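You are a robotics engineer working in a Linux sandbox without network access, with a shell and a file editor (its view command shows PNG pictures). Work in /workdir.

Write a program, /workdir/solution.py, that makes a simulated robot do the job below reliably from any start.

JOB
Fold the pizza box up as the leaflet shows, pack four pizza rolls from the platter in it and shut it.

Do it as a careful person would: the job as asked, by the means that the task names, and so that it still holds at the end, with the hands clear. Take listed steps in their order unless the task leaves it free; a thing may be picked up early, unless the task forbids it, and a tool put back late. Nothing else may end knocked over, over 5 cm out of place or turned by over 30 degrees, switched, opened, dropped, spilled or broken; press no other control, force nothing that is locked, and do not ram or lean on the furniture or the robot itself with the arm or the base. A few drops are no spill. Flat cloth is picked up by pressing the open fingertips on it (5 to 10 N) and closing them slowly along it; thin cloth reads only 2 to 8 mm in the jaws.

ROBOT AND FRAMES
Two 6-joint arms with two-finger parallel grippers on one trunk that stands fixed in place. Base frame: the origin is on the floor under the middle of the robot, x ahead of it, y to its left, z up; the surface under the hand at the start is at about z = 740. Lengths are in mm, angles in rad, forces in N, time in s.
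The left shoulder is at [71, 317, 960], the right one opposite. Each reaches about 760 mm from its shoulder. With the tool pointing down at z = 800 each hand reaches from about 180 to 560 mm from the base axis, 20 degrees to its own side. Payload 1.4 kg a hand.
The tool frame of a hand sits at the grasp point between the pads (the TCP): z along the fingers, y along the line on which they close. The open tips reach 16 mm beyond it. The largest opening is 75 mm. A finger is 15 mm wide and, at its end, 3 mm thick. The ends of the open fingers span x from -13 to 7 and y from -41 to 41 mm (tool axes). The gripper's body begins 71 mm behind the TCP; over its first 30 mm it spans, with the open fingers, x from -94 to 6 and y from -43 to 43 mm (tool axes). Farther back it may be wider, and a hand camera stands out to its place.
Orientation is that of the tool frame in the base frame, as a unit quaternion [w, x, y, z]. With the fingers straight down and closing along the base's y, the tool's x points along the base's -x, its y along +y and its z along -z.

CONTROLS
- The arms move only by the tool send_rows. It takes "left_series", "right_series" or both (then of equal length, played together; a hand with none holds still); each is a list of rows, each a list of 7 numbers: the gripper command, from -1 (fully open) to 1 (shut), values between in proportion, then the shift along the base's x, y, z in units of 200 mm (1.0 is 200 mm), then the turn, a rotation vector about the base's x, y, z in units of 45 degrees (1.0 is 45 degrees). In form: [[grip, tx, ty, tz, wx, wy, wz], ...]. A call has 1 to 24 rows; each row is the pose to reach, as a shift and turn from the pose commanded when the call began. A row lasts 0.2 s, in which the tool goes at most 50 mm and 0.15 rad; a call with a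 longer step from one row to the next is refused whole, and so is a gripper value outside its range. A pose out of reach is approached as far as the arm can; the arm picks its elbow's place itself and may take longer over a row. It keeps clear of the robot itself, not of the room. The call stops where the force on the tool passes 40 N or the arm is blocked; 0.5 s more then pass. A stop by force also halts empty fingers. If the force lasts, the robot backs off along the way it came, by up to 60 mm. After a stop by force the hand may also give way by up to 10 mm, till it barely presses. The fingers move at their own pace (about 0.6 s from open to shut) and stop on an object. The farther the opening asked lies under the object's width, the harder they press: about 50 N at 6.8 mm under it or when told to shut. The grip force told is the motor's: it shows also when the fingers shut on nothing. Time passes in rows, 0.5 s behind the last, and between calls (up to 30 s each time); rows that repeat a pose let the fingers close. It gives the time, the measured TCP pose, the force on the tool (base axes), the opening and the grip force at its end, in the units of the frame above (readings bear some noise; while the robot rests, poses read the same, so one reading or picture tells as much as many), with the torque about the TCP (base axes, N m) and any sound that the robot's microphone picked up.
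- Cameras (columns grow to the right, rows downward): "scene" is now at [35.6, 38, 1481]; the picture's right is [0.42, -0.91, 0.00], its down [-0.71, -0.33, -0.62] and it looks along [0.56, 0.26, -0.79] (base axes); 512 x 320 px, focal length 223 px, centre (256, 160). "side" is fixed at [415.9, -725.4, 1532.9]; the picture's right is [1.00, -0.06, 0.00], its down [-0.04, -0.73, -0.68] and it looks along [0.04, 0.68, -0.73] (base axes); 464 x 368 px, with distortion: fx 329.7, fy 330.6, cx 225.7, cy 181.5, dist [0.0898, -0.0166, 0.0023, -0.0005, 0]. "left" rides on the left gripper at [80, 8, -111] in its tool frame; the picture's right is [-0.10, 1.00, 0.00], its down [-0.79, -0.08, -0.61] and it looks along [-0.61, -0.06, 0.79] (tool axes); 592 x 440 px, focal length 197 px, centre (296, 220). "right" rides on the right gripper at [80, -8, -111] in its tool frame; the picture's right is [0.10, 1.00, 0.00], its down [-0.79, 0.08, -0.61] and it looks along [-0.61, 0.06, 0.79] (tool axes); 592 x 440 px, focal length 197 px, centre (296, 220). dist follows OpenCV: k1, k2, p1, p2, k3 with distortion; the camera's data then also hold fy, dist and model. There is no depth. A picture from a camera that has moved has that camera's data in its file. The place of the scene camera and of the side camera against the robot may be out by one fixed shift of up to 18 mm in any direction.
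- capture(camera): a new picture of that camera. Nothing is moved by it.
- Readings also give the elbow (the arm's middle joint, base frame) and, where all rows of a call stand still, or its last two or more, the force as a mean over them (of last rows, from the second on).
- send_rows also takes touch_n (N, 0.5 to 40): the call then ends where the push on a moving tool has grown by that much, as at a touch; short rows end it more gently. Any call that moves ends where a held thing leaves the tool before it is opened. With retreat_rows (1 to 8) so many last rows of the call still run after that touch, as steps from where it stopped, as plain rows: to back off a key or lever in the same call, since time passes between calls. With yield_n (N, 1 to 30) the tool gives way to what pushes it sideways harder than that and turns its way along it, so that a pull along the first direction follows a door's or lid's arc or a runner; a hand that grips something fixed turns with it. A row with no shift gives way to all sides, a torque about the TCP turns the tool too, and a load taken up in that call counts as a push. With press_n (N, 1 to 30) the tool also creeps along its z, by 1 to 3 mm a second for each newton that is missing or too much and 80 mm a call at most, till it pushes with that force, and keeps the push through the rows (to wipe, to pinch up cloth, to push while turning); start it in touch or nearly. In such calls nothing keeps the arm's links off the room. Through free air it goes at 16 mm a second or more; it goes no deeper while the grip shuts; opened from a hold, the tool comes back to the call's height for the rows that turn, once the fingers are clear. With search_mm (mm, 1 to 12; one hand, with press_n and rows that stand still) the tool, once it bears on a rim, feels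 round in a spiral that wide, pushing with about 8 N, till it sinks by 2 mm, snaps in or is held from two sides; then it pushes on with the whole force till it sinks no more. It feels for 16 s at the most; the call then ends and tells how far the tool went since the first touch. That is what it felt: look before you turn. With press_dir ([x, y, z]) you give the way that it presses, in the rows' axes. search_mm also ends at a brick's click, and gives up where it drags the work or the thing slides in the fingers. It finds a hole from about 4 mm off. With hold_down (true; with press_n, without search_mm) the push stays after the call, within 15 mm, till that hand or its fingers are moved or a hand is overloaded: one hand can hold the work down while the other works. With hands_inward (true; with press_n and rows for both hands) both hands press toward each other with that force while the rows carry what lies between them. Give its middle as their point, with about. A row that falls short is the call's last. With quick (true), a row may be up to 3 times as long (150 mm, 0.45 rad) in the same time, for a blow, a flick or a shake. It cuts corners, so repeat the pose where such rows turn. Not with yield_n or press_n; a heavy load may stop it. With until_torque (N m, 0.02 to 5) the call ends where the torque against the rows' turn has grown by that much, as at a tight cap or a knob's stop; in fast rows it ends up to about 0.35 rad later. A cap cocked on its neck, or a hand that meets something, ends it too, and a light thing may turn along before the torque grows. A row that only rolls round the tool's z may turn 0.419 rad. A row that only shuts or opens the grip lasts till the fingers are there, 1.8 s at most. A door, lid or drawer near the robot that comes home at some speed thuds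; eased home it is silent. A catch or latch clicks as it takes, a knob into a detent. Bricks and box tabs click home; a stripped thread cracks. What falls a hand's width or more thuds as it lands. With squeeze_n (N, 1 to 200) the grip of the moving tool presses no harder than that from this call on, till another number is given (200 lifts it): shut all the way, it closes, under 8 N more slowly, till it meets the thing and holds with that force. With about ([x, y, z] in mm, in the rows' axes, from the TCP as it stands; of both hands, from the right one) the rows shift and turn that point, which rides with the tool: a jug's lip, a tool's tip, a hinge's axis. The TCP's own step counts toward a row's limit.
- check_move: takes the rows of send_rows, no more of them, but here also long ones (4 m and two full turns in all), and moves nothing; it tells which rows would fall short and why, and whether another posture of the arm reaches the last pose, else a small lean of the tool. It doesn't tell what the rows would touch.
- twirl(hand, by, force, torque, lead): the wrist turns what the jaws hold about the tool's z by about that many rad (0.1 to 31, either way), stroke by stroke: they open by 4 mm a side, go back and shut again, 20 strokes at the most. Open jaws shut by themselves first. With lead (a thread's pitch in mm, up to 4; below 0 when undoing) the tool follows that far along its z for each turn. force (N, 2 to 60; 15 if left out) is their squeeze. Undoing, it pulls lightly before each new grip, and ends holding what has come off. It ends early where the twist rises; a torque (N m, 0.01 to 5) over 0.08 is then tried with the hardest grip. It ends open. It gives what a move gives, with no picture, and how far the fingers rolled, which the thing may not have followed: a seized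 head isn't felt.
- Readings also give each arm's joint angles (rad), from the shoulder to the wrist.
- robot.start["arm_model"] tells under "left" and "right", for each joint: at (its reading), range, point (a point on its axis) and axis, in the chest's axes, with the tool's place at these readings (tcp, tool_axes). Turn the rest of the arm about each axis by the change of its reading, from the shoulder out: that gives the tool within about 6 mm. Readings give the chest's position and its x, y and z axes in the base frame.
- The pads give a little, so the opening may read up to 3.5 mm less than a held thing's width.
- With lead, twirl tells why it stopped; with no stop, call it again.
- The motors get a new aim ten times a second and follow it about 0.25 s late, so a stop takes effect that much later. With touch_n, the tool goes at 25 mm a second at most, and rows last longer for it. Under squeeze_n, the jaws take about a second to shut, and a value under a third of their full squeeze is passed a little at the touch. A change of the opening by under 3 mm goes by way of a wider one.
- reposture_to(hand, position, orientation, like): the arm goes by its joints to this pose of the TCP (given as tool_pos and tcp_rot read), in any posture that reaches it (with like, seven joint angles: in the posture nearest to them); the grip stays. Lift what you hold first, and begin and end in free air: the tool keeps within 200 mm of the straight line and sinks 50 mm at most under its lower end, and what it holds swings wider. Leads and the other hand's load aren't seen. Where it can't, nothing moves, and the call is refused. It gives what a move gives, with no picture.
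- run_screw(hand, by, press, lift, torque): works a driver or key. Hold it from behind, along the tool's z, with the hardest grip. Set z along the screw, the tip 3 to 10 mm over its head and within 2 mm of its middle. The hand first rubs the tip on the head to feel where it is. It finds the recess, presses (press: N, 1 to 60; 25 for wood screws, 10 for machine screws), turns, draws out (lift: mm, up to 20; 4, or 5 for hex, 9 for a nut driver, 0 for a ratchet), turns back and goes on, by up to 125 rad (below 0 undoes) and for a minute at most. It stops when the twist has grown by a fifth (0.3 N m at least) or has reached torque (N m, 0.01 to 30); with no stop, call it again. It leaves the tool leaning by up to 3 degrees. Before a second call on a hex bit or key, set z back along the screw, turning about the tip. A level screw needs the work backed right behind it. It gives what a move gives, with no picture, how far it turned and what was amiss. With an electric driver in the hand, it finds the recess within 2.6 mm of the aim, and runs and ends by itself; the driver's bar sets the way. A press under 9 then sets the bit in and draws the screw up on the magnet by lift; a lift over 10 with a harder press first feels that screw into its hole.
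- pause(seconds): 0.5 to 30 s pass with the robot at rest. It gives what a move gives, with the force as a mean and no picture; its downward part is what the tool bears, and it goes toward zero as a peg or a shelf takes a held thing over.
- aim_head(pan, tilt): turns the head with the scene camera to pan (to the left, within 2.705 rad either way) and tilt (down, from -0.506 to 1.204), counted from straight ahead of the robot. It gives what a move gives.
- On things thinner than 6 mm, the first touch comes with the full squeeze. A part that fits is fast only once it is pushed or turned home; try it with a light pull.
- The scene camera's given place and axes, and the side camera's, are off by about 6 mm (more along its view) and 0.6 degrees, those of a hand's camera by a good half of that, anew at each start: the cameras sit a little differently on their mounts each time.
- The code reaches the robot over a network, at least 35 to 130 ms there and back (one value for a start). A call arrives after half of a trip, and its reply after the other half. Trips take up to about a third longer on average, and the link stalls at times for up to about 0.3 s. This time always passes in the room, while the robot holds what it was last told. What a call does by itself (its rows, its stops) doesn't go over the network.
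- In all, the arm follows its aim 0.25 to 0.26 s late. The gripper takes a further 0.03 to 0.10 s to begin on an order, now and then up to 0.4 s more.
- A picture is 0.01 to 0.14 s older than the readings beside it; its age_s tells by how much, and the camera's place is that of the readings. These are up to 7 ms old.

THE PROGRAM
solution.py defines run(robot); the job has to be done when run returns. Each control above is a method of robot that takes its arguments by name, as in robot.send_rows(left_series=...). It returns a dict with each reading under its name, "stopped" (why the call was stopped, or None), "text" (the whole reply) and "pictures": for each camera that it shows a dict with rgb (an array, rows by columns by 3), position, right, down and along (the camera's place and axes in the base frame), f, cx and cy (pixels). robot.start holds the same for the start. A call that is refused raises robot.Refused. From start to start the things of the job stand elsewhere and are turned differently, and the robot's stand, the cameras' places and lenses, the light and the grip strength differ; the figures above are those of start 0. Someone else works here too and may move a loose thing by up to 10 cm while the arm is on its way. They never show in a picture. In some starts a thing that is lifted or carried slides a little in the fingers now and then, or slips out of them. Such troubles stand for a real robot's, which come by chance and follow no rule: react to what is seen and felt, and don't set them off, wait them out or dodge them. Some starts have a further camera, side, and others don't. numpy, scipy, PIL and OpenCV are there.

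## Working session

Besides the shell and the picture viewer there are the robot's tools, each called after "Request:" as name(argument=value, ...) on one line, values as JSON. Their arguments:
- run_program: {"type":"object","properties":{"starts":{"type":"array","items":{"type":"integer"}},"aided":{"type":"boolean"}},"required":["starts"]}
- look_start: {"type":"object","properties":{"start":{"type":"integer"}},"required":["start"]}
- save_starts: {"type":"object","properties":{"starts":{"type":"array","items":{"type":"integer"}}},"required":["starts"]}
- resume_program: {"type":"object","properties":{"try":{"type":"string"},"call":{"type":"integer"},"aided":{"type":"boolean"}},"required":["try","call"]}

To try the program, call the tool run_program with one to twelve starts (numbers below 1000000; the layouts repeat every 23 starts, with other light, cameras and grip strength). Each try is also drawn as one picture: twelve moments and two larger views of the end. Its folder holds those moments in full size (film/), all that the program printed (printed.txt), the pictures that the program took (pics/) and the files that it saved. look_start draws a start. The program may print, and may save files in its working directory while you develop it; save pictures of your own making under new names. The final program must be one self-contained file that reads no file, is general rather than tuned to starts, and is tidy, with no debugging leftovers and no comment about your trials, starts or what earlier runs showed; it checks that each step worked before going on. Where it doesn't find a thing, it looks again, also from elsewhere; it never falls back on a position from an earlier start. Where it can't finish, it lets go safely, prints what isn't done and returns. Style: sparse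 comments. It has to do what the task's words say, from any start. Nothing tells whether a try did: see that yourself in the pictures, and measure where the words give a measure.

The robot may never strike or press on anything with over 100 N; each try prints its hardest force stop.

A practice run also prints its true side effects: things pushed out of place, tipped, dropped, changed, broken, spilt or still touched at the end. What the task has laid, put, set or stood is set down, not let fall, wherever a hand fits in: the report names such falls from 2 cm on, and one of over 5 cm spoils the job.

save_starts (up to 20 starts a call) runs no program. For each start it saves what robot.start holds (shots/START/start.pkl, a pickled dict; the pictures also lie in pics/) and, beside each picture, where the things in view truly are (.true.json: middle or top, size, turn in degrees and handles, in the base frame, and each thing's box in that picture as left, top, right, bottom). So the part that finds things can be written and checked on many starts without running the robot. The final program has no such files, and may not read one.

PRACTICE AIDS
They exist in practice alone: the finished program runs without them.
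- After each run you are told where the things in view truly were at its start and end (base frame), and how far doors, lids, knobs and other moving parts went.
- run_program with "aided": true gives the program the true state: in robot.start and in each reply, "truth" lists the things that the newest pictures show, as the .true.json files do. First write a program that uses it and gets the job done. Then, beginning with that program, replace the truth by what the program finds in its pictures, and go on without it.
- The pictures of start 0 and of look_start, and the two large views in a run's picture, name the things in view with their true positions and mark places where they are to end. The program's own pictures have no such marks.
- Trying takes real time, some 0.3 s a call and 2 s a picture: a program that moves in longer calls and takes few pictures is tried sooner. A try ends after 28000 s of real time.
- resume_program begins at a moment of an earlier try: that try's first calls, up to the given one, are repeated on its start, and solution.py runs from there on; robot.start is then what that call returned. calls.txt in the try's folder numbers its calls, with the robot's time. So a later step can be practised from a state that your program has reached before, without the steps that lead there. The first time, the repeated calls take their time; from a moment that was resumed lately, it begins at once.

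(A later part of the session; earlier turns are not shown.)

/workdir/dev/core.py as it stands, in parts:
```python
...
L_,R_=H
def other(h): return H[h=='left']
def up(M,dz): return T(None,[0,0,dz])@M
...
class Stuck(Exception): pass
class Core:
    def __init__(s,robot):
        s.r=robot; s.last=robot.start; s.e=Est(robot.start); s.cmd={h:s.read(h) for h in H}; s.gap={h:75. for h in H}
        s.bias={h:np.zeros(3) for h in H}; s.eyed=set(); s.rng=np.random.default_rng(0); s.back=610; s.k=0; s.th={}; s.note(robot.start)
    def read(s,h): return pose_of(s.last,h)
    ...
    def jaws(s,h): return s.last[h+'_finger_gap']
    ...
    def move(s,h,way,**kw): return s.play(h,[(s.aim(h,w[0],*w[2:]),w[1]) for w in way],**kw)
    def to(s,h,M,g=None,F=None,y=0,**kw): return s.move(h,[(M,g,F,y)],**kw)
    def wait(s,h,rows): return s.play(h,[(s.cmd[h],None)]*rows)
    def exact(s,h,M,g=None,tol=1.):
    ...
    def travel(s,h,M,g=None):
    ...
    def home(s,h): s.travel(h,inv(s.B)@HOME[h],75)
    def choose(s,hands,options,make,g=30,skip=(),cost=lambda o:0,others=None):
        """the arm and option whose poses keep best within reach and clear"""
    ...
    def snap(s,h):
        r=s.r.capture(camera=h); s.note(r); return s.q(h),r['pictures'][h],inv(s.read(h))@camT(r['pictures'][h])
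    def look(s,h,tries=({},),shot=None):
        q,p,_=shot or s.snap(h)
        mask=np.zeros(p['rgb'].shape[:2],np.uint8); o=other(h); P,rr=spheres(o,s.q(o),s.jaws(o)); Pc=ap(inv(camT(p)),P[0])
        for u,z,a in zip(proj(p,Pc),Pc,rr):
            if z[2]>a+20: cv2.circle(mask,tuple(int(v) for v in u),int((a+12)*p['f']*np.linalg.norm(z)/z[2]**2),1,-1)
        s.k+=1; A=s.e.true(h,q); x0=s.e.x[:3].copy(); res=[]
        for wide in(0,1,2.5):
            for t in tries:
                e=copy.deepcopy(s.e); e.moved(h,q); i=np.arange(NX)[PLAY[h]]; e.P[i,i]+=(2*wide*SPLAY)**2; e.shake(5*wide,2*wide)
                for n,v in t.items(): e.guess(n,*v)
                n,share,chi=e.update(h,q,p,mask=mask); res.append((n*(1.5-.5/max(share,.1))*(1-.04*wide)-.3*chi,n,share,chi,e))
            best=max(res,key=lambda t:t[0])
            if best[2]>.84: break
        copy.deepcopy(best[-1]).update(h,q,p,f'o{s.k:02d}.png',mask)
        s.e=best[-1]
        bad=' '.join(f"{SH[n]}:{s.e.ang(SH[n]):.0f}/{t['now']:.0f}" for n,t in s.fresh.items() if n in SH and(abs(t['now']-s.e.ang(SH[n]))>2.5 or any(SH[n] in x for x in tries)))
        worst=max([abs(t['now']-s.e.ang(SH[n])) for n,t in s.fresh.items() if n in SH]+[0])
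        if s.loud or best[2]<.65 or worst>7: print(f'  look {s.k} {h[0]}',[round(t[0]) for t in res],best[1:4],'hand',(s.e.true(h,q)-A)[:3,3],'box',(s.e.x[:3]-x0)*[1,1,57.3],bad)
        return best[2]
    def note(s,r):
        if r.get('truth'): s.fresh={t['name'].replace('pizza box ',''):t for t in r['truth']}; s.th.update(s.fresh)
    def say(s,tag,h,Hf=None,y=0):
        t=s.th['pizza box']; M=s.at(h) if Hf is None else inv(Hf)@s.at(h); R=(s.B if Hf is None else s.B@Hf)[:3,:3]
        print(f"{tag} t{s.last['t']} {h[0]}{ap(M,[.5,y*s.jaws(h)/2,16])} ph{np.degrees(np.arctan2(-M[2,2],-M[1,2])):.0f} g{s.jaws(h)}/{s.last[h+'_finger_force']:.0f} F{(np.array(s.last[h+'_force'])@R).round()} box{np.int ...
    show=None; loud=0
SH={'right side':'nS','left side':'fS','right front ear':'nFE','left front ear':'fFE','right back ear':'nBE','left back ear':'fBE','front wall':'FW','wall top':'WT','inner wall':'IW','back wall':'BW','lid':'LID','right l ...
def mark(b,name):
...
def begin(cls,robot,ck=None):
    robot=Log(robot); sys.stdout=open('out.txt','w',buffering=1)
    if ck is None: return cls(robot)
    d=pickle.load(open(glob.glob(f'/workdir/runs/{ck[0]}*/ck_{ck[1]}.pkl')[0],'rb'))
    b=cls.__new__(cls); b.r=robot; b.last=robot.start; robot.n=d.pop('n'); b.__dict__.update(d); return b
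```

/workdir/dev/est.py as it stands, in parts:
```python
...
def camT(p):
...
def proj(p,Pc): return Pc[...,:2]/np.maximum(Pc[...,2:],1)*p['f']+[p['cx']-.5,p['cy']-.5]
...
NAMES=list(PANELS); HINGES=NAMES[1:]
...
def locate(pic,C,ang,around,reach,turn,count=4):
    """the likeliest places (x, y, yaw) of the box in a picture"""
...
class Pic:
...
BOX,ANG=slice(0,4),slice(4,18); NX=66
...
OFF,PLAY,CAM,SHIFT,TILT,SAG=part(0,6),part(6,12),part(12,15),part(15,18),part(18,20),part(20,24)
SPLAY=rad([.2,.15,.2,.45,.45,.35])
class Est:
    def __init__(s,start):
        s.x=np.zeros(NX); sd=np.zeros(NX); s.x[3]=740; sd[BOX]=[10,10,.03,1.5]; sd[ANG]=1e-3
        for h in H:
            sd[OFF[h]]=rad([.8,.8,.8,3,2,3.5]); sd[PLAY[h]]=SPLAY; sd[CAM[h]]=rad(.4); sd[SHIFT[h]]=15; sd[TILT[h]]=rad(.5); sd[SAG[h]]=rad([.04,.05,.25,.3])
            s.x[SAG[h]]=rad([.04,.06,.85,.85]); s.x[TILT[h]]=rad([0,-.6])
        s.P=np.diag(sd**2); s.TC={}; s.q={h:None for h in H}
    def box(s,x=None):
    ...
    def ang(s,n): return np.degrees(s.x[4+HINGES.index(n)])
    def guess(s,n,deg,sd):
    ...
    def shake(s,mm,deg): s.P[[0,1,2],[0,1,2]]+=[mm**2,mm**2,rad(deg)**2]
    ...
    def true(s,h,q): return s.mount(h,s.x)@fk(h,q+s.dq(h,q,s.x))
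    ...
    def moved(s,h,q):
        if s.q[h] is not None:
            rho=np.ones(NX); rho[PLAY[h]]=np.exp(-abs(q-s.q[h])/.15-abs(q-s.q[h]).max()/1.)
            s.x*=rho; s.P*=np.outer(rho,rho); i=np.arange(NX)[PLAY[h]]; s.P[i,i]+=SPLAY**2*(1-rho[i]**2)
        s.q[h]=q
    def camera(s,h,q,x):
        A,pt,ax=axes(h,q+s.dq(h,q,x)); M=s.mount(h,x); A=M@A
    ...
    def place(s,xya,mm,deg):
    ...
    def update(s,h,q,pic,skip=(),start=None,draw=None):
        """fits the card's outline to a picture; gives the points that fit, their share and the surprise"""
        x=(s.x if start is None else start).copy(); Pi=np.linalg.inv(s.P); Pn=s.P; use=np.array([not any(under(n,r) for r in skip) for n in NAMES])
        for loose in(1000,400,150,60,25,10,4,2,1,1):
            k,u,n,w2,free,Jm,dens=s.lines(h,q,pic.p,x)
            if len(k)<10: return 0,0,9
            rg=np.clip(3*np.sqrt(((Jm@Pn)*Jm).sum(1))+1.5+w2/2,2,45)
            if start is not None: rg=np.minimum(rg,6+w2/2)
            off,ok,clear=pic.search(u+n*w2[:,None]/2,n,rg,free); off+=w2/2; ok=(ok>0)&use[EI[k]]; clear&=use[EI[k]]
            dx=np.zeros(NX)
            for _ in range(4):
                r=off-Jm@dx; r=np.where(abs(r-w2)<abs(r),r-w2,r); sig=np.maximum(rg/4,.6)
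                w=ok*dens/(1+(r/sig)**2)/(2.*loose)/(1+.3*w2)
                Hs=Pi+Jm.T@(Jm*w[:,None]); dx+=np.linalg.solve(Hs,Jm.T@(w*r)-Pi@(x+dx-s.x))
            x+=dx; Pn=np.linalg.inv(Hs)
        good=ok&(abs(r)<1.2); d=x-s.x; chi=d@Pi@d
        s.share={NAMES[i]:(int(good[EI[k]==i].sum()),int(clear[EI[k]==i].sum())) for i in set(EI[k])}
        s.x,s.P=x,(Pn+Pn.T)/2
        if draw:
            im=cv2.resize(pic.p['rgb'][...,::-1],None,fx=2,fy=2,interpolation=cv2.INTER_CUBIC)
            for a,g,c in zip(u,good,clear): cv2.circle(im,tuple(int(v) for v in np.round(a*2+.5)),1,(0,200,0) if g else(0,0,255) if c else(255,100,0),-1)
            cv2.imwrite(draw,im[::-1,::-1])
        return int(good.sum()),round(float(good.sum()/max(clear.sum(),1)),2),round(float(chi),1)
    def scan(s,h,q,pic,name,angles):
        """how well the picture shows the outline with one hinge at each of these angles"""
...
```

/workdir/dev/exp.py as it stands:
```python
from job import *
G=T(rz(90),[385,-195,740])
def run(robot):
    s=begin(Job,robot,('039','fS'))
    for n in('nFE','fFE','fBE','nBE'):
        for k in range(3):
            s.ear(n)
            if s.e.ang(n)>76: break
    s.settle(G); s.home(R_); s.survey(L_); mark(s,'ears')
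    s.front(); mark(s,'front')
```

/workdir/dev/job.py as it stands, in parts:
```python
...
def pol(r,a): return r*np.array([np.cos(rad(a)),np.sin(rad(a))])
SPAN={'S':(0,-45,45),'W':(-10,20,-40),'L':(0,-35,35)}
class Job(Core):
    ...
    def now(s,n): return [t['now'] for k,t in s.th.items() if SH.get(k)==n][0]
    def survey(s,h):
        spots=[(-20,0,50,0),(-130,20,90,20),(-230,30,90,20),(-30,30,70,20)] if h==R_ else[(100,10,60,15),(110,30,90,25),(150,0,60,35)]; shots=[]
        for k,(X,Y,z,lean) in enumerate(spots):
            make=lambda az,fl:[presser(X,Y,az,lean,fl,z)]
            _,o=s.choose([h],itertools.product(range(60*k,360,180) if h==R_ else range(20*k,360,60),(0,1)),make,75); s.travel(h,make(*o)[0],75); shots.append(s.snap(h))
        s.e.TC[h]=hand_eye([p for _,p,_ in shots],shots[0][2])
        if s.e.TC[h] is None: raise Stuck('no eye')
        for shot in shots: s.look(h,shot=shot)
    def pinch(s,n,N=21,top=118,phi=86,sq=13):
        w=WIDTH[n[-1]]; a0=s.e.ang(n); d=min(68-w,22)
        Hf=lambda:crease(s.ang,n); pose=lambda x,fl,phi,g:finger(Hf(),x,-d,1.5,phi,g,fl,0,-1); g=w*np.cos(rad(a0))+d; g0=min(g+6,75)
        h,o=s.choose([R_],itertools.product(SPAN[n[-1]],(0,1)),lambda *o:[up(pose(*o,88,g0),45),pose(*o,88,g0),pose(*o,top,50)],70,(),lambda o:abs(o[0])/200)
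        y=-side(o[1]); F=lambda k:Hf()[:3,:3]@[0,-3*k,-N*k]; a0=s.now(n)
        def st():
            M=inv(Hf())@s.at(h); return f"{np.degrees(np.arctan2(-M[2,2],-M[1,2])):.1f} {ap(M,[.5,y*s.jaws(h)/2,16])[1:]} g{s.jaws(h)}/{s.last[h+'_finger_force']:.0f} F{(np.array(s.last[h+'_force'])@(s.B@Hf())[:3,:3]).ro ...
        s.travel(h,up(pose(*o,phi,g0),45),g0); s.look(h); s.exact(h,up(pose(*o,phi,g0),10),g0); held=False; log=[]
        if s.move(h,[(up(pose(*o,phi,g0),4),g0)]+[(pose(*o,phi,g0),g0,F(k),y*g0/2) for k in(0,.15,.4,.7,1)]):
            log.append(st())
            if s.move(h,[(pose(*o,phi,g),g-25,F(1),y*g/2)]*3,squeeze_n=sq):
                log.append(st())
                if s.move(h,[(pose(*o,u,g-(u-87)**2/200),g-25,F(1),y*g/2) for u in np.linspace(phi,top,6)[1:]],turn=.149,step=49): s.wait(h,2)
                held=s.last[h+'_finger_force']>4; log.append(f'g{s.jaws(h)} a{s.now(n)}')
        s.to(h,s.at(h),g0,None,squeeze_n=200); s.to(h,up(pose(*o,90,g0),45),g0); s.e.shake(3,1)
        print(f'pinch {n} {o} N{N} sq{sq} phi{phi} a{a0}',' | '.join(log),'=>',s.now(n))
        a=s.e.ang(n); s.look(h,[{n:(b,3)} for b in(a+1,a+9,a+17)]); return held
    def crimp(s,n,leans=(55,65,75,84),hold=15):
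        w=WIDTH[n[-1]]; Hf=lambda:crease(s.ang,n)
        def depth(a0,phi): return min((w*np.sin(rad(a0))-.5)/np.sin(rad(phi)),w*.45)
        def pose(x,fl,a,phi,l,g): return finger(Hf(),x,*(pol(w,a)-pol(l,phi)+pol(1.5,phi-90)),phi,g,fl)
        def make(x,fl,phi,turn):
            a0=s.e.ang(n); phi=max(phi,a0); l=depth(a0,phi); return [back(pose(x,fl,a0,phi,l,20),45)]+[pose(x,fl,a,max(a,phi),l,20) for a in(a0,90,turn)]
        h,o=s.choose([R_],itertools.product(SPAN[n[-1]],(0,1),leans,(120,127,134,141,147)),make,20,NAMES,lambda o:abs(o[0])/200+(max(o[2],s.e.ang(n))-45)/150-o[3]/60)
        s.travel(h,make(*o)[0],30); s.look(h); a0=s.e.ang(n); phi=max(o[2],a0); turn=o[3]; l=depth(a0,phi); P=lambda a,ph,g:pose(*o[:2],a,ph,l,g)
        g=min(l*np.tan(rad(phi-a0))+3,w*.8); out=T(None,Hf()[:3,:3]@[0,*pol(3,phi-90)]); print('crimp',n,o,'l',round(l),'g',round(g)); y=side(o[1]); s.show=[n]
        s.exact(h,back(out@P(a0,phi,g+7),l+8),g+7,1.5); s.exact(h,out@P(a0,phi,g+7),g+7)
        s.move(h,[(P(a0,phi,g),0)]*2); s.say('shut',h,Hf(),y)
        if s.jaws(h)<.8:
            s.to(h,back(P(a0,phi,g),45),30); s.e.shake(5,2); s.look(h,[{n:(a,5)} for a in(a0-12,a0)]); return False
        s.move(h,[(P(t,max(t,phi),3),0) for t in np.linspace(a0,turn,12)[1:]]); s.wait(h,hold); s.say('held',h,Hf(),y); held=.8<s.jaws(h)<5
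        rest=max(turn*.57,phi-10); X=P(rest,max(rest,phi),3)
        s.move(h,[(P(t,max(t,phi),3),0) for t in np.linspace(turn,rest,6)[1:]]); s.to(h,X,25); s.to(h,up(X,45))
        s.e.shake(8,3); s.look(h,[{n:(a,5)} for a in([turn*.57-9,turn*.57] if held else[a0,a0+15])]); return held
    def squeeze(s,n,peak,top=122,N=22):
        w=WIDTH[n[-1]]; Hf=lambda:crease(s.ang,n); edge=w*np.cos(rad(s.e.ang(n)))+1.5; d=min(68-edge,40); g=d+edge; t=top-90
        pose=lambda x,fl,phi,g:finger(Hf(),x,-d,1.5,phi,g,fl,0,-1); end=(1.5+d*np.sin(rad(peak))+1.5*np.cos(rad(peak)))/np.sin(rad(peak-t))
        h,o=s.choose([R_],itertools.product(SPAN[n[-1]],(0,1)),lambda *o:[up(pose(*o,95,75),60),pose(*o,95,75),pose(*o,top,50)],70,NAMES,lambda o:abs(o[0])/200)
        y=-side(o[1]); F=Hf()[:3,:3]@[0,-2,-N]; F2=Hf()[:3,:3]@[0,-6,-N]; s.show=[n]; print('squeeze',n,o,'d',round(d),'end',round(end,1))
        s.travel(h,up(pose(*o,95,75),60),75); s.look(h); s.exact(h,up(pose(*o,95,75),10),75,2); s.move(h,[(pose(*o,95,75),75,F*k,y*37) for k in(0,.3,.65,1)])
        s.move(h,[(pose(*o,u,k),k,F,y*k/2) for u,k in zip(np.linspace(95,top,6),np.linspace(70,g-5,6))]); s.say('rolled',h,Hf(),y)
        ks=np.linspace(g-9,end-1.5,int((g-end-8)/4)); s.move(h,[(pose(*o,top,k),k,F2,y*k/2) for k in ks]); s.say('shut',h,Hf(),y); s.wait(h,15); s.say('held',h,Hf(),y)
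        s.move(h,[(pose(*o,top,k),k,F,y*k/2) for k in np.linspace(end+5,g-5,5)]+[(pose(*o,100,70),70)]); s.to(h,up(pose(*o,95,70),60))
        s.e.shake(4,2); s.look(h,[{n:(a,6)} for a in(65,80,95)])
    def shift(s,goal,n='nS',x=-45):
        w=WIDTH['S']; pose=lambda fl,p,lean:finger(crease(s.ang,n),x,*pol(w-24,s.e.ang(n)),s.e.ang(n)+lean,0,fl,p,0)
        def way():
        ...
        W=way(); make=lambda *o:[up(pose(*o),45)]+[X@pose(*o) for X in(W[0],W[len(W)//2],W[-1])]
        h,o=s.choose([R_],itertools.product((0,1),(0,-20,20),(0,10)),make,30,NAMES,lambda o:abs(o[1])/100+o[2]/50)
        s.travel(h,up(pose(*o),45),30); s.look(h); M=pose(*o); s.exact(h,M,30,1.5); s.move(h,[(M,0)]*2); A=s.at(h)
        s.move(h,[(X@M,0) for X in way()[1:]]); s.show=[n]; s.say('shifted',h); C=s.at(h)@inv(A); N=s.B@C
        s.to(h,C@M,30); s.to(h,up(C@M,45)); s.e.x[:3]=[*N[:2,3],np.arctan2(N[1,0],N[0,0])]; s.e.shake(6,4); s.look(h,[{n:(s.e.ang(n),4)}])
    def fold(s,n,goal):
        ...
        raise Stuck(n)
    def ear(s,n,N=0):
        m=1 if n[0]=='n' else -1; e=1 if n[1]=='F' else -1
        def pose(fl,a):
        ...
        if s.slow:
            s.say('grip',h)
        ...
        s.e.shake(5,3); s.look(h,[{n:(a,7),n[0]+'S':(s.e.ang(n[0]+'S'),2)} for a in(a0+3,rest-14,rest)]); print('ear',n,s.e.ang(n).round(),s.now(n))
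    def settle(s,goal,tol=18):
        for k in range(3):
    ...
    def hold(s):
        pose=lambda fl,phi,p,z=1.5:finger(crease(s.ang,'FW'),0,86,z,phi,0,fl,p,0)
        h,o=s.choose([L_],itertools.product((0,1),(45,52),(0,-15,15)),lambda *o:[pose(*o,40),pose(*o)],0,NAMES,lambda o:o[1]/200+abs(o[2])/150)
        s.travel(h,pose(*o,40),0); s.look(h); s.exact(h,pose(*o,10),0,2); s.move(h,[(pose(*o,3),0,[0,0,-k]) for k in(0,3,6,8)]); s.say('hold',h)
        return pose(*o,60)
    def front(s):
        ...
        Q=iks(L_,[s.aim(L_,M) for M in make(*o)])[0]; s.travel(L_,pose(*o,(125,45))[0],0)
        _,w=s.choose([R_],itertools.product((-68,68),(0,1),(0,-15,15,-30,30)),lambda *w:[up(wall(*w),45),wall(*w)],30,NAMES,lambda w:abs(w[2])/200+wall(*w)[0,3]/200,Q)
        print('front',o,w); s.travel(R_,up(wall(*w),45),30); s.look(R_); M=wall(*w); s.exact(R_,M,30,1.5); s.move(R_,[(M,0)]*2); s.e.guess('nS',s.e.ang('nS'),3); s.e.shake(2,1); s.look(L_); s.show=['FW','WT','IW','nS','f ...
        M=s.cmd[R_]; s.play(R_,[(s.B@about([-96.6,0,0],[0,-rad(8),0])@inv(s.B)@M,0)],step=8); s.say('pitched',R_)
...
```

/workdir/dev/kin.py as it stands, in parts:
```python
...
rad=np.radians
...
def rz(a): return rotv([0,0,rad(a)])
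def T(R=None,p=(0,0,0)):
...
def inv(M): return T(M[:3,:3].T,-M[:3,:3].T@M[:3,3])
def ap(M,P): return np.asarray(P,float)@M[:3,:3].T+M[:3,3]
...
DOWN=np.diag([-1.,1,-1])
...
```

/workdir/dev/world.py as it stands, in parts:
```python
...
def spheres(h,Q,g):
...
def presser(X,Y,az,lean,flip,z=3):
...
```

```bash
cd /workdir; python3 - <<'E'
p='dev/core.py'; t=open(p).read()
a=t.index("    def look(s,h,tries"); b=t.index("    def note(s,r):")
t=t[:a]+'''    def hidden(s,p,C,hands):
        mask=np.zeros(p['rgb'].shape[:2],np.uint8)
        for o in hands:
            P,rr=spheres(o,s.q(o),s.jaws(o)); Pc=ap(inv(C),P[0])
            for u,z,a in zip(proj(p,Pc),Pc,rr):
                if z[2]>a+20: cv2.circle(mask,tuple(int(v) for v in u),int((a+12)*p['f']*np.linalg.norm(z)/z[2]**2),1,-1)
        return mask
    def fit(s,h,shot=None):
        """updates the estimate from a picture of the hand's camera, if the picture bears it out"""
        q,p,_=shot or s.snap(h); pic=Pic(p,s.hidden(p,camT(p),[other(h)])); s.e.moved(h,q); s.k+=1; A=s.e.true(h,q); x0=s.e.x[:3].copy(); res=[]
        merit=lambda n,share,chi:n*(1.5-.5/max(share,.1))-.3*chi
        def priors():
            for wide in(0,1,2.5):
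                e=copy.deepcopy(s.e); i=np.arange(NX)[PLAY[h]]; e.P[i,i]+=(wide*SPLAY)**2; e.shake(5*wide,2*wide); yield e,1-.04*wide
            for v in locate(pic,s.e.camera(h,q,s.e.x)[0],s.ang,x0,126,40):
                e=copy.deepcopy(s.e); e.place(v[1:],8,3); yield e,.8
        for k,(prior,trust) in enumerate(priors()):
            e=copy.deepcopy(prior); r=e.update(h,q,pic,s.unsure); res.append((merit(*r)*trust,r,prior,e)); _,r,prior,e=max(res,key=lambda t:t[0])
            if r[0]>40 and r[1]>(.84 if k<2 else .72): break
        changed=dict(s.unsure); new={}
        for n in HINGES:
            good,seen=e.share.get(n,(0,0))
            if n in changed or r[1]>.55 and seen>=12 and good<.3*seen:
                lo,hi=changed.get(n,(-9,111)); A0=np.r_[e.ang(n),np.arange(lo,hi+1,3.)]; score=e.scan(h,q,pic,n,A0)-abs(A0-A0[0])/20
                if n in changed or score.max()>score[0]+8: new[n]=A0[score.argmax()]; prior.guess(n,new[n],3); e.x[4+HINGES.index(n)]=rad(new[n])
        if new: start=e.x; e=copy.deepcopy(prior); r=e.update(h,q,pic,start=start)
        copy.deepcopy(e).update(h,q,pic,start=e.x,draw=f'o{s.k:02d}.png')
        ok=r[0]>40 and r[1]>.66
        if ok: s.e=e; s.unsure={}
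        err={SH[n]:(e.ang(SH[n]),t['now']) for n,t in s.fresh.items() if n in SH}; bad=' '.join(f'{n}:{a:.0f}/{b:.0f}' for n,(a,b) in err.items() if abs(a-b)>4 or n in new)
        if s.loud or not ok or len(res)>3 or set(new)-set(changed) or max([abs(a-b) for a,b in err.values()]+[0])>7: print(f'  look {s.k} {h[0]}',[round(t[0]) for t in res],r,'hand',(e.true(h,q)-A)[:3,3],'box',(e.x[:3]-x0)*[1,1,57.3],bad,'' if ok else 'LOST')
        return ok
    def look(s,h,**spans):
        """finds the box again; spans: for hinges just worked on, the least, likeliest and greatest angle"""
        for n,(lo,a,hi) in spans.items(): s.e.guess(n,a,4); s.unsure[n]=(lo,hi)
        if s.fit(h): return True
        s.e.shake(10,4)
        for X,Y,z in((0,30,130),(-120,30,150),(60,40,110),(-200,40,120)):
            make=lambda az,fl,lean:[presser(X,Y,az,lean,fl,z)]
            _,o=s.choose([h],itertools.product(range(0,360,45),(0,1),(15,35)),make,30); s.travel(h,make(*o)[0])
            if s.fit(h): return False
        raise Stuck('the box is not to be seen')
    def reach(s,h,options,make,g,cost=lambda o:0,clear=20,others=None):
        """goes to the first pose of the best option, and makes sure that the box is still there"""
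        options=list(options)
        for k in range(4):
            _,o=s.choose([h],options,make,clear,NAMES,cost,others); B=s.B; s.travel(h,make(*o)[0],g); stayed=s.look(h); D=inv(B)@s.B
            if stayed and np.linalg.norm(D[:3,3])<15 and abs(D[0,1])<.08: return o
        raise Stuck('the box does not stay put')
'''+t[b:]
t=t.replace("show=None; loud=0","show=None; loud=0; unsure={}")
t=t.replace("b.__dict__.update(d); return b","b.__dict__.update(d); b.unsure={}; return b").replace("s.eyed=set();","s.unsure={};")
open(p,'w').write(t)
p='dev/est.py'; t=open(p).read()
t=t.replace("        s.P=np.diag(sd**2)","        sd[SHIFT['right']][:2]=1; s.P=np.diag(sd**2)").replace("sd[BOX]=[10,10,.03,1.5]","sd[BOX]=[18,18,.04,1.5]")
t=t.replace("if len(k)<10: return 0,0,9","if len(k)<10: s.share={}; return 0,0,9")
t=t.replace("        s.q[h]=q\n","        s.q[h]=q; i=np.arange(NX)[ANG]; s.P[i,i]+=rad(.5)**2*(s.x[ANG]>.1)\n")
open(p,'w').write(t)
p='dev/job.py'; t=open(p).read()
t=t.replace("for shot in shots: s.look(h,shot=shot)","if not sum(s.fit(h,shot) for shot in shots): raise Stuck('survey')")
# pinch
t=t.replace("h,o=s.choose([R_],itertools.product(SPAN[n[-1]],(0,1)),lambda *o:[up(pose(*o,88,g0),45),pose(*o,88,g0),pose(*o,top,50)],70,(),lambda o:abs(o[0])/200)","h=R_; o=s.reach(h,itertools.product(SPAN[n[-1]],(0,1)),lambda *o:[up(pose(*o,phi,g0),45),pose(*o,phi,g0),pose(*o,top,50)],g0,lambda o:abs(o[0])/200,70)")
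t=t.replace("s.travel(h,up(pose(*o,phi,g0),45),g0); s.look(h); s.exact","s.exact")
t=t.replace("s.look(h,[{n:(b,3)} for b in(a+1,a+9,a+17)]); return held","s.look(h,**{n:(a-3,a+10,a+24)}); return held")
# crimp
t=t.replace("h,o=s.choose([R_],itertools.product(SPAN[n[-1]],(0,1),leans,(120,127,134,141,147)),make,20,NAMES,lambda o:abs(o[0])/200+(max(o[2],s.e.ang(n))-45)/150-o[3]/60)","h=R_; o=s.reach(h,itertools.product(SPAN[n[-1]],(0,1),leans,(120,127,134,141,147)),make,30,lambda o:abs(o[0])/200+(max(o[2],s.e.ang(n))-45)/150-o[3]/60)")
t=t.replace("s.travel(h,make(*o)[0],30); s.look(h); a0=s.e.ang(n); phi=max(o[2],a0)","a0=s.e.ang(n); phi=max(o[2],a0)")
t=t.replace("s.look(h,[{n:(a,5)} for a in(a0-12,a0)])","s.look(h,**{n:(0,a0-4,a0+6)})")
t=t.replace("s.look(h,[{n:(a,5)} for a in([turn*.57-9,turn*.57] if held else[a0,a0+15])])","s.look(h,**{n:(turn*.57-15,turn*.56,turn*.57+3) if held else(a0-6,a0+10,75)})")
# squeeze
t=t.replace("h,o=s.choose([R_],itertools.product(SPAN[n[-1]],(0,1)),lambda *o:[up(pose(*o,95,75),60),pose(*o,95,75),pose(*o,top,50)],70,NAMES,lambda o:abs(o[0])/200)","h=R_; o=s.reach(h,itertools.product(SPAN[n[-1]],(0,1)),lambda *o:[up(pose(*o,95,75),60),pose(*o,95,75),pose(*o,top,50)],75,lambda o:abs(o[0])/200,70)")
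t=t.replace("s.travel(h,up(pose(*o,95,75),60),75); s.look(h); s.exact","s.exact")
t=t.replace("s.look(h,[{n:(a,6)} for a in(65,80,95)])","s.look(h,**{n:(s.e.ang(n)-4,peak*.55,97)})")
# shift
t=t.replace("h,o=s.choose([R_],itertools.product((0,1),(0,-20,20),(0,10)),make,30,NAMES,lambda o:abs(o[1])/100+o[2]/50)\n        s.travel(h,up(pose(*o),45),30); s.look(h); ","h=R_; o=s.reach(h,itertools.product((0,1),(0,-20,20),(0,10)),make,30,lambda o:abs(o[1])/100+o[2]/50,30)\n        ")
t=t.replace("s.look(h,[{n:(s.e.ang(n),4)}])","s.look(h)")
a=t.index("    def ear(s,n"); b=t.index("    def settle(")
t=t[:a]+'''    def ear(s,n):
        m=1 if n[0]=='n' else -1; e=1 if n[1]=='F' else -1; h=R_
        def pose(fl,a,wall=90):
            y,z=pol(31.4,wall); R=rz(90-90*e-m*e*a)
            return T(R@rz(180*fl)@DOWN,[e*93.3,m*(91.6+y),z+1.5]+R@[45 if fl else 37,0,16])
        make=lambda fl,lead,top:[up(pose(fl,s.e.ang(n)+lead),40)]+[pose(fl,a) for a in np.linspace(s.e.ang(n)+lead,top,9)]
        fl,lead,top=s.reach(h,itertools.product((0,1),(0,8,16,24),(162,155,148,140,125,110)),make,30,lambda o:o[1]/100-o[2]/50)
        a0=s.e.ang(n)+lead; M=pose(fl,a0,s.e.ang(n[0]+'S')); g=26+lead; s.exact(h,M,g,1.5); s.move(h,[(M,0)]*2); s.show=[n,n[0]+'S']; held=s.jaws(h)>.8; rest=a0
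        if held:
            s.move(h,[(pose(fl,a),0) for a in np.linspace(a0,top,int((top-a0)/8)+2)],turn=.149); s.wait(h,8); s.say(f'{n} {fl} {lead} {top}',h); rest=top*.52
            s.move(h,[(pose(fl,a),0) for a in np.linspace(top,rest,int((top-rest)/8)+2)[1:]],turn=.149)
        M=pose(fl,rest,86); s.to(h,M,26); s.to(h,up(M,40))
        s.e.shake(4,2); s.look(h,**{n:(a0-lead-3,rest,rest+9)}); print('ear',n,s.e.ang(n).round(),s.now(n))
'''+t[b:]
t=t.replace("h,o=s.choose([L_],itertools.product((0,1),(45,52),(0,-15,15)),lambda *o:[pose(*o,40),pose(*o)],0,NAMES,lambda o:o[1]/200+abs(o[2])/150)\n        s.travel(h,pose(*o,40),0); s.look(h); ","h=L_; o=s.reach(h,itertools.product((0,1),(45,52),(0,-15,15)),lambda *o:[pose(*o,40),pose(*o)],0,lambda o:o[1]/200+abs(o[2])/150)\n        ")
t=t.replace("_,w=s.choose([R_],itertools.product((-68,68),(0,1),(0,-15,15,-30,30)),lambda *w:[up(wall(*w),45),wall(*w)],30,NAMES,lambda w:abs(w[2])/200+wall(*w)[0,3]/200,Q)","w=s.reach(R_,itertools.product((-68,68),(0,1),(0,-15,15,-30,30)),lambda *w:[up(wall(*w),45),wall(*w)],30,lambda w:abs(w[2])/200+wall(*w)[0,3]/200,30,Q)")
t=t.replace("s.travel(R_,up(wall(*w),45),30); s.look(R_); M=wall(*w)","M=wall(*w)")
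open(p,'w').write(t)
open('dev/exp.py','w').write('''from job import *
G=T(rz(90),[385,-195,740])
def run(robot):
    s=begin(Job,robot,('039','fS')); s.home(R_); s.survey(L_); U=s.hold()
    for n in('nFE','fFE','fBE','nBE'):
        for k in range(3):
            s.ear(n)
            if s.e.ang(n)>74: break
    s.to(L_,U); s.settle(G); mark(s,'ears')
    s.front(); mark(s,'front')
''')
E
```

```text
(no output)
```

Request:
resume_program(try="039_start58", call=99, aided=true)

```text
start 58: the program ran to its end; ended at 281 s after 93 calls; force stops 0; side effects: pizza box inner is still touched; picture: runs/044_start58/film.png
truly, at the start (base frame, mm): pizza box middle [390.0, -195.0, 741.0], turned -178.0 degrees; pizza roll middle [379.0, 193.0, 754.0], turned -41.0 degrees; pizza box inside top [390.0, -197.0, 743.0], turned -178.0 degrees; pizza roll middle [506.0, 207.0, 754.0], turned -161.0 degrees; pizza roll middle [441.0, 264.0, 754.0], turned 119.0 degrees; pizza roll middle [444.0, 136.0, 754.0], turned 39.0 degrees; pizza box right front ear middle [270.0, -76.0, 741.0], turned to -0.0 degrees (shut 90.0, open 0.0); pizza box right side middle [274.0, -199.0, 741.0], turned to 0.0 degrees (shut 90.0, open 0.0); pizza box front wall middle [386.0, -74.0, 741.0], turned to -0.0 degrees (shut 90.0, open 0.0); pizza box wall top middle [385.0, -47.0, 741.0], turned to -0.0 degrees (shut 90.0, open 0.0); pizza box inner wall middle [384.0, -20.0, 741.0], turned to 0.0 degrees (shut 90.0, open 0.0); platter middle [443.0, 200.0, 745.0], turned -41.0 degrees; pizza box right back ear middle [278.0, -319.0, 741.0], turned to 0.0 degrees (shut 90.0, open 0.0); pizza box left front ear middle [501.0, -69.0, 741.0], turned to -0.0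 degrees (shut 90.0, open 0.0); pizza box back wall middle [394.0, -316.0, 741.0], turned to -0.0 degrees (shut 90.0, open 0.0); pizza box left side middle [505.0, -192.0, 741.0], turned to 0.0 degrees (shut 90.0, open 0.0)
truly, at the end (base frame, mm): pizza box middle [387.0, -214.0, 741.0], turned 179.0 degrees; pizza roll middle [379.0, 193.0, 754.0], turned -41.0 degrees; pizza box inside top [387.0, -216.0, 743.0], turned 179.0 degrees; pizza roll middle [506.0, 207.0, 754.0], turned -161.0 degrees; pizza roll middle [441.0, 264.0, 754.0], turned 119.0 degrees; pizza roll middle [444.0, 136.0, 754.0], turned 39.0 degrees; pizza box inner wall middle [389.0, -116.0, 812.0], turned to 10.3 degrees (shut 90.0, open 0.0); pizza box wall top middle [390.0, -102.0, 790.0], turned to 44.8 degrees (shut 90.0, open 0.0); pizza box front wall middle [389.0, -109.0, 764.0], turned to 69.2 degrees (shut 90.0, open 0.0); pizza box right back ear middle [317.0, -314.0, 768.0], turned to 71.7 degrees (shut 90.0, open 0.0); pizza box right side middle [293.0, -212.0, 766.0], turned to 83.8 degrees (shut 90.0, open 0.0); pizza box right front ear middle [324.0, -119.0, 769.0], turned to 88.9 degrees (shut 90.0, open 0.0); pizza box left front ear middle [455.0, -121.0, 769.0], turned to 88.4 degrees (shut 90.0, open 0.0); pizza box back wall middle [385.0, -335.0, 741.0], turned to 0.0 degrees (shut 90.0, open 0.0); pizza box left side middle [482.0, -216.0, 765.0], turned to 82.0 degrees (shut 90.0, open 0.0); pizza box left back ear middle [454.0, -311.0, 769.0], turned to 83.9 degrees (shut 90.0, open 0.0)
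truly, parts that move: pizza box right front ear turns from 90 (shut) to 0 (open) degrees: -0 at the start, -0.7 to 160.5 on the way, 88.9 at the end; pizza box right side turns from 90 (shut) to 0 (open) degrees: 0 at the start, 0 to 91.3 on the way, 83.8 at the end; pizza box front wall turns from 90 (shut) to 0 (open) degrees: -0 at the start, -1.3 to 91.3 on the way, 69.2 at the end; pizza box wall top turns from 90 (shut) to 0 (open) degrees: -0 at the start, -0.1 to 74 on the way, 44.8 at the end; pizza box inner wall turns from 90 (shut) to 0 (open) degrees: 0 at the start, 0 to 18.1 on the way, 10.3 at the end; pizza box right back ear turns from 90 (shut) to 0 (open) degrees: 0 at the start, 0 to 161.4 on the way, 71.7 at the end; pizza box left front ear turns from 90 (shut) to 0 (open) degrees: -0 at the start, -4.8 to 159 on the way, 88.4 at the end; pizza box back wall turns from 90 (shut) to 0 (open) degrees: -0 at the start, -0.7 to 7.8 on the way, 0 at the end
```

```bash
cd /workdir; dev/o
```

```text
hold t154.1 l[186.7   1.1   2.3] ph90 g0.0/34 F[ 1. -1.  8.] box[ 380 -194  741],2,0 fS=82
nFE 0 0 162 t171.3 r[57.8 82.3 30.2] ph90 g2.2/52 F[ 1. -1.  2.] box[ 378 -195  741],1,0 nFE=160 nS=91
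ear nFE 81.0 84.0
fFE 1 24 162 t192.6 r[ 51.5 -75.3  30.3] ph90 g2.2/52 F[ 2. -1.  2.] box[ 380 -195  741],2,0 fFE=159 fS=90
ear fFE 85.0 84.5
fBE 1 0 162 t215.4 r[-51.7 -75.4  33. ] ph90 g2.2/52 F[-1.  1. -0.] box[ 379 -196  742],1,0 fBE=160 fS=89
ear fBE 86.0 83.9
nBE 0 0 162 t239.1 r[-57.5  80.3  32.3] ph90 g2.2/52 F[ 0. -1. -1.] box[ 380 -196  742],2,0 nBE=161 nS=90
ear nBE 85.0 84.9
MARK ears 160
front (0, -20) (-68, 1, 0)
  look 34 l [236, 226, 216] (261, 0.84, 2.1) hand [-0.2 -0.7  0. ] box [ 1.3  0.8 -0.5] nBE:84/71 
pitched t255.5 r[-73.7  92.5  30.8] ph87 g2.2/52 F[3. 1. 3.] box[ 380 -197  755],2,8 nS=87 nFE=84 fFE=84
under t257.5 l[ 4.9 88.6 13.5] ph45 g0.0/35 F[-1.  2.  1.] box[ 380 -197  754],2,8 nS=87 fFE=84 nFE=84
down t258.6 r[-69.6  92.3  26.8] ph87 g2.2/52 F[-4. -1.  9.] box[ 380 -196  743],2,1 IW=4 WT=4 nS=88 FW=9 fFE=84 nFE=84
(86, 25) t259.6 l[ 3.5 92.6 18.5] ph47 g0.0/35 F[ 1. -1. -2.] box[ 381 -196  742],2,1 IW=4 WT=5 nS=87 FW=9 fFE=84 nFE=84
(80, 40) t260.5 l[ 2.9 90.8 30.4] ph48 g0.0/35 F[-2.  2. -4.] box[ 381 -196  744],2,1 IW=5 WT=6 nS=89 FW=12 fFE=84 nFE=84
(68, 55) t261.5 l[ 5.2 84.8 41.4] ph49 g0.0/35 F[-1.  4. -3.] box[ 382 -197  745],1,1 IW=8 WT=9 nS=89 FW=16 fFE=84 nFE=84
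(53, 69) t262.7 l[10.  70.7 58.3] ph49 g0.0/34 F[-1.  4. -0.] box[ 383 -199  742],0,0 IW=9 WT=11 nS=87 FW=28 fFE=84 nFE=84
(35, 79) t263.9 l[ 9.3 47.1 72.5] ph48 g0.0/35 F[-1.  3. -0.] box[ 384 -200  742],0,0 IW=8 WT=9 nS=87 FW=47 fFE=84 nFE=85
(15, 85) t265.1 l[ 7.8 25.5 81.5] ph47 g0.0/35 F[-2.  3.  0.] box[ 384 -200  742],0,0 IW=7 WT=8 nS=87 FW=64 nFE=87 fFE=84
(-6, 85) t266.3 l[ 5.9  4.2 80.5] ph47 g0.0/34 F[ 2. -0. -1.] box[ 384 -200  742],0,0 IW=6 WT=7 FW=80 nS=87 nFE=89 fFE=88 fS=81
(-24, 77) t267.3 l[  7.1 -14.4  78.1] ph46 g0.0/35 F[-1.  4.  3.] box[ 384 -200  742],0,0 IW=8 WT=11 FW=91 nS=87 nFE=91 fFE=91 fS=81
((-35, 64), (1.5, 36)) t268.9 l[ 10.3 -28.3  72.4] ph53 g45.5/0 F[-3.  6.  5.] box[ 387 -203  741],-1,0 WT=29 IW=12 FW=91 nS=87 nFE=106 fFE=96 fS=81
((-39, 50), (1.5, 24)) t270.0 l[ 10.5 -36.1  64. ] ph56 g48.5/0 F[-7.  9.  6.] box[ 387 -204  741],-1,0 WT=50 IW=12 FW=91 nS=87 nFE=109 fFE=98 fS=81
((-36, 35), (1.5, 17)) t271.0 l[ 10.7 -38.6  59.1] ph62 g41.4/0 F[-0.  3.  7.] box[ 387 -204  741],-1,0 WT=60 IW=15 FW=91 nS=87 nFE=109 fFE=99 fS=83
((-27, 23), (1.5, 16)) t272.2 l[ 11.1 -38.1  55.1] ph73 g29.2/0 F[-7. 10.  8.] box[ 387 -204  741],-1,0 WT=65 IW=18 FW=91 nS=87 nFE=105 fFE=99 fS=85
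((-15, 16), (1.5, 15)) t273.2 l[ 12.7 -28.5  53.8] ph83 g16.3/0 F[-4.  7.  8.] box[ 387 -204  741],-1,0 WT=68 IW=17 FW=91 nS=87 nFE=102 fFE=99 fS=85
((-8, 14), (1.5, 14)) t274.0 l[ 14.2 -25.   53.8] ph86 g8.5/0 F[-4.  5. 10.] box[ 387 -204  741],-1,0 WT=68 IW=16 FW=91 nS=87 nFE=100 fFE=98 fS=85
shut t275.2 l[ 14.9 -22.9  54.9] ph85 g0.0/40 F[-1.  2.  9.] box[ 387 -204  741],-1,0 WT=68 IW=15 FW=89 nS=87 nFE=91 fFE=97 fS=85
open t276.2 l[ 13.5 -13.1  51.4] ph88 g34.8/0 F[-2.  1.  8.] box[ 387 -204  741],-1,0 WT=74 IW=18 FW=91 nS=87 nFE=96 fFE=98 fS=87
  look 35 l [102, 78, 78, 62, -6, -46, 77] (135, 0.7, 13.4) hand [-1.3  3.2 -4.4] box [-3.5  4.5 -2.7] IW:90/11 WT:90/47 nBE:84/71 FW:92/76 nS:94/87 fS:87/82 
end t280.6 r[-78.7  89.1  74. ] ph88 g30.0/0 F[-2. -4. -1.] box[ 387 -214  741],-1,0 IW=10 WT=45 FW=69 nS=84 nFE=89 fFE=88 fS=82
MARK front 192
```

```bash
cd /workdir; python3 - <<'E'
p='dev/job.py'; t=open(p).read()
t=t.replace("def squeeze(s,n,peak,top=122,N=22):","def squeeze(s,n,peak,top=122,N=22,hold=3):").replace("s.say('shut',h,Hf(),y); s.wait(h,15); s.say('held',h,Hf(),y)\n        s.move(h,[(pose(*o,top,k),k,F,y*k/2) for k in np.linspace(end+5","s.say('shut',h,Hf(),y); s.last=s.r.pause(seconds=hold); s.note(s.last); s.say('held',h,Hf(),y)\n        s.move(h,[(pose(*o,top,k),k,F,y*k/2) for k in np.linspace(end+5")
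open(p,'w').write(t)
open('dev/exp.py','w').write('''from job import *
G=T(rz(90),[385,-195,740])
def run(robot):
    s=begin(Job,robot,('039','nS'))
    for hold in(10,30,30):
        s.squeeze('nS',152,hold=hold); print('HOLD',hold,s.now('nS'),s.now('nFE'))
''')
E
```

```text
(no output)
```

Request:
resume_program(try="039_start58", call=54, aided=true)

```text
start 58: the program ran to its end; ended at 185 s after 33 calls; force stops 0; side effects: none; picture: runs/045_start58/film.png
truly, at the start (base frame, mm): pizza box middle [390.0, -195.0, 741.0], turned -178.0 degrees; pizza roll middle [379.0, 193.0, 754.0], turned -41.0 degrees; pizza box inside top [390.0, -197.0, 743.0], turned -178.0 degrees; pizza roll middle [506.0, 207.0, 754.0], turned -161.0 degrees; pizza roll middle [441.0, 264.0, 754.0], turned 119.0 degrees; pizza roll middle [444.0, 136.0, 754.0], turned 39.0 degrees; pizza box right front ear middle [270.0, -76.0, 741.0], turned to -0.0 degrees (shut 90.0, open 0.0); pizza box right side middle [274.0, -199.0, 741.0], turned to 0.0 degrees (shut 90.0, open 0.0); pizza box front wall middle [386.0, -74.0, 741.0], turned to -0.0 degrees (shut 90.0, open 0.0); pizza box wall top middle [385.0, -47.0, 741.0], turned to -0.0 degrees (shut 90.0, open 0.0); pizza box inner wall middle [384.0, -20.0, 741.0], turned to 0.0 degrees (shut 90.0, open 0.0); platter middle [443.0, 200.0, 745.0], turned -41.0 degrees; pizza box right back ear middle [278.0, -319.0, 741.0], turned to 0.0 degrees (shut 90.0, open 0.0); pizza box left front ear middle [501.0, -69.0, 741.0], turned to -0.0 degrees (shut 90.0, open 0.0); pizza box back wall middle [394.0, -316.0, 741.0], turned to -0.0 degrees (shut 90.0, open 0.0); pizza box left side middle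 [505.0, -192.0, 741.0], turned to 0.0 degrees (shut 90.0, open 0.0)
truly, at the end (base frame, mm): pizza box middle [405.0, -209.0, 741.0], turned 177.0 degrees; pizza roll middle [379.0, 193.0, 754.0], turned -41.0 degrees; pizza box inside top [405.0, -211.0, 743.0], turned 177.0 degrees; pizza roll middle [506.0, 207.0, 754.0], turned -161.0 degrees; pizza roll middle [441.0, 264.0, 754.0], turned 119.0 degrees; pizza roll middle [444.0, 136.0, 754.0], turned 39.0 degrees; pizza box right side middle [311.0, -205.0, 766.0], turned to 83.5 degrees (shut 90.0, open 0.0); pizza box right front ear middle [316.0, -83.0, 765.0], turned to -0.8 degrees (shut 90.0, open 0.0); pizza box right back ear middle [305.0, -325.0, 765.0], turned to -0.8 degrees (shut 90.0, open 0.0); pizza box front wall middle [410.0, -89.0, 742.0], turned to 0.3 degrees (shut 90.0, open 0.0); pizza box back wall middle [400.0, -330.0, 742.0], turned to 0.1 degrees (shut 90.0, open 0.0); pizza box wall top middle [412.0, -61.0, 742.0], turned to -0.0 degrees (shut 90.0, open 0.0); pizza box left side middle [520.0, -215.0, 742.0], turned to 0.2 degrees (shut 90.0, open 0.0); pizza box inner wall middle [413.0, -35.0, 742.0], turned to -0.0 degrees (shut 90.0, open 0.0); pizza box left front ear middle [526.0, -92.0, 742.0], turned to 0.3 degrees (shut 90.0, open 0.0); pizza box left back ear middle [515.0, -335.0, 742.0], turned to 0.3 degrees (shut 90.0, open 0.0)
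truly, parts that move: pizza box right front ear turns from 90 (shut) to 0 (open) degrees: -0 at the start, -13.6 to 0.4 on the way, -0.8 at the end; pizza box right side turns from 90 (shut) to 0 (open) degrees: 0 at the start, 0 to 142.7 on the way, 83.5 at the end; pizza box front wall turns from 90 (shut) to 0 (open) degrees: -0 at the start, -0 to 0.3 on the way, 0.3 at the end; pizza box wall top turns from 90 (shut) to 0 (open) degrees: -0 at the start, -0 to -0 on the way, -0 at the end; pizza box inner wall turns from 90 (shut) to 0 (open) degrees: 0 at the start, 0 to 0 on the way, -0 at the end; pizza box right back ear turns from 90 (shut) to 0 (open) degrees: 0 at the start, -13.9 to 0.8 on the way, -0.8 at the end; pizza box left front ear turns from 90 (shut) to 0 (open) degrees: -0 at the start, -0 to 0.3 on the way, 0.3 at the end; pizza box back wall turns from 90 (shut) to 0 (open) degrees: -0 at the start, -0 to 0.2 on the way, 0.1 at the end
```

```bash
cd /workdir; dev/o
```

```text
squeeze nS (0, 0) d 40 end 21.9
rolled t84.9 r[  2.1 -43.1   2.2] ph120 g41.4/0 F[ 0.  6. 22.] box[ 392 -205  741],0,0 nS=110
shut t86.2 r[  1.3 -41.8   2.6] ph121 g21.1/7 F[ 0.  6. 19.] box[ 395 -207  741],0,0 nS=138
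held t96.8 r[  1.2 -42.    2.6] ph121 g20.7/5 F[-1.  6. 21.] box[ 395 -207  741],0,0 nS=140
HOLD 10 83.5 0.3
squeeze nS (0, 0) d 40 end 21.9
rolled t106.6 r[  3.7 -44.6   2.2] ph120 g41.4/0 F[-1.  7. 22.] box[ 395 -206  741],0,0 nS=112
shut t108.0 r[  2.7 -42.7   2.6] ph122 g22.2/7 F[-2. 10. 19.] box[ 397 -207  741],-1,0 nS=139
held t138.6 r[  3.  -43.7   2.6] ph121 g21.8/5 F[ 0.  5. 20.] box[ 398 -207  741],-1,0 nS=141
HOLD 30 83.5 -0.1
squeeze nS (0, 0) d 40 end 21.9
rolled t148.2 r[  2.2 -44.4   2.3] ph121 g40.7/0 F[-0.  8. 24.] box[ 398 -207  741],-1,0 nS=112
shut t149.7 r[  2.1 -43.5   2.3] ph121 g20.7/3 F[ 2.  2. 19.] box[ 404 -209  741],-3,0 nS=137
held t180.2 r[  2.  -44.7   2.4] ph121 g20.7/2 F[-0.  6. 20.] box[ 405 -209  741],-3,0 nS=137
  look 18 r [69, 103] (111, 0.46, 2.1) hand [1.5 0.3 0. ] box [-1.7 -2.4 -0.8] nS:98/84 LOST
HOLD 30 83.5 -0.8
```

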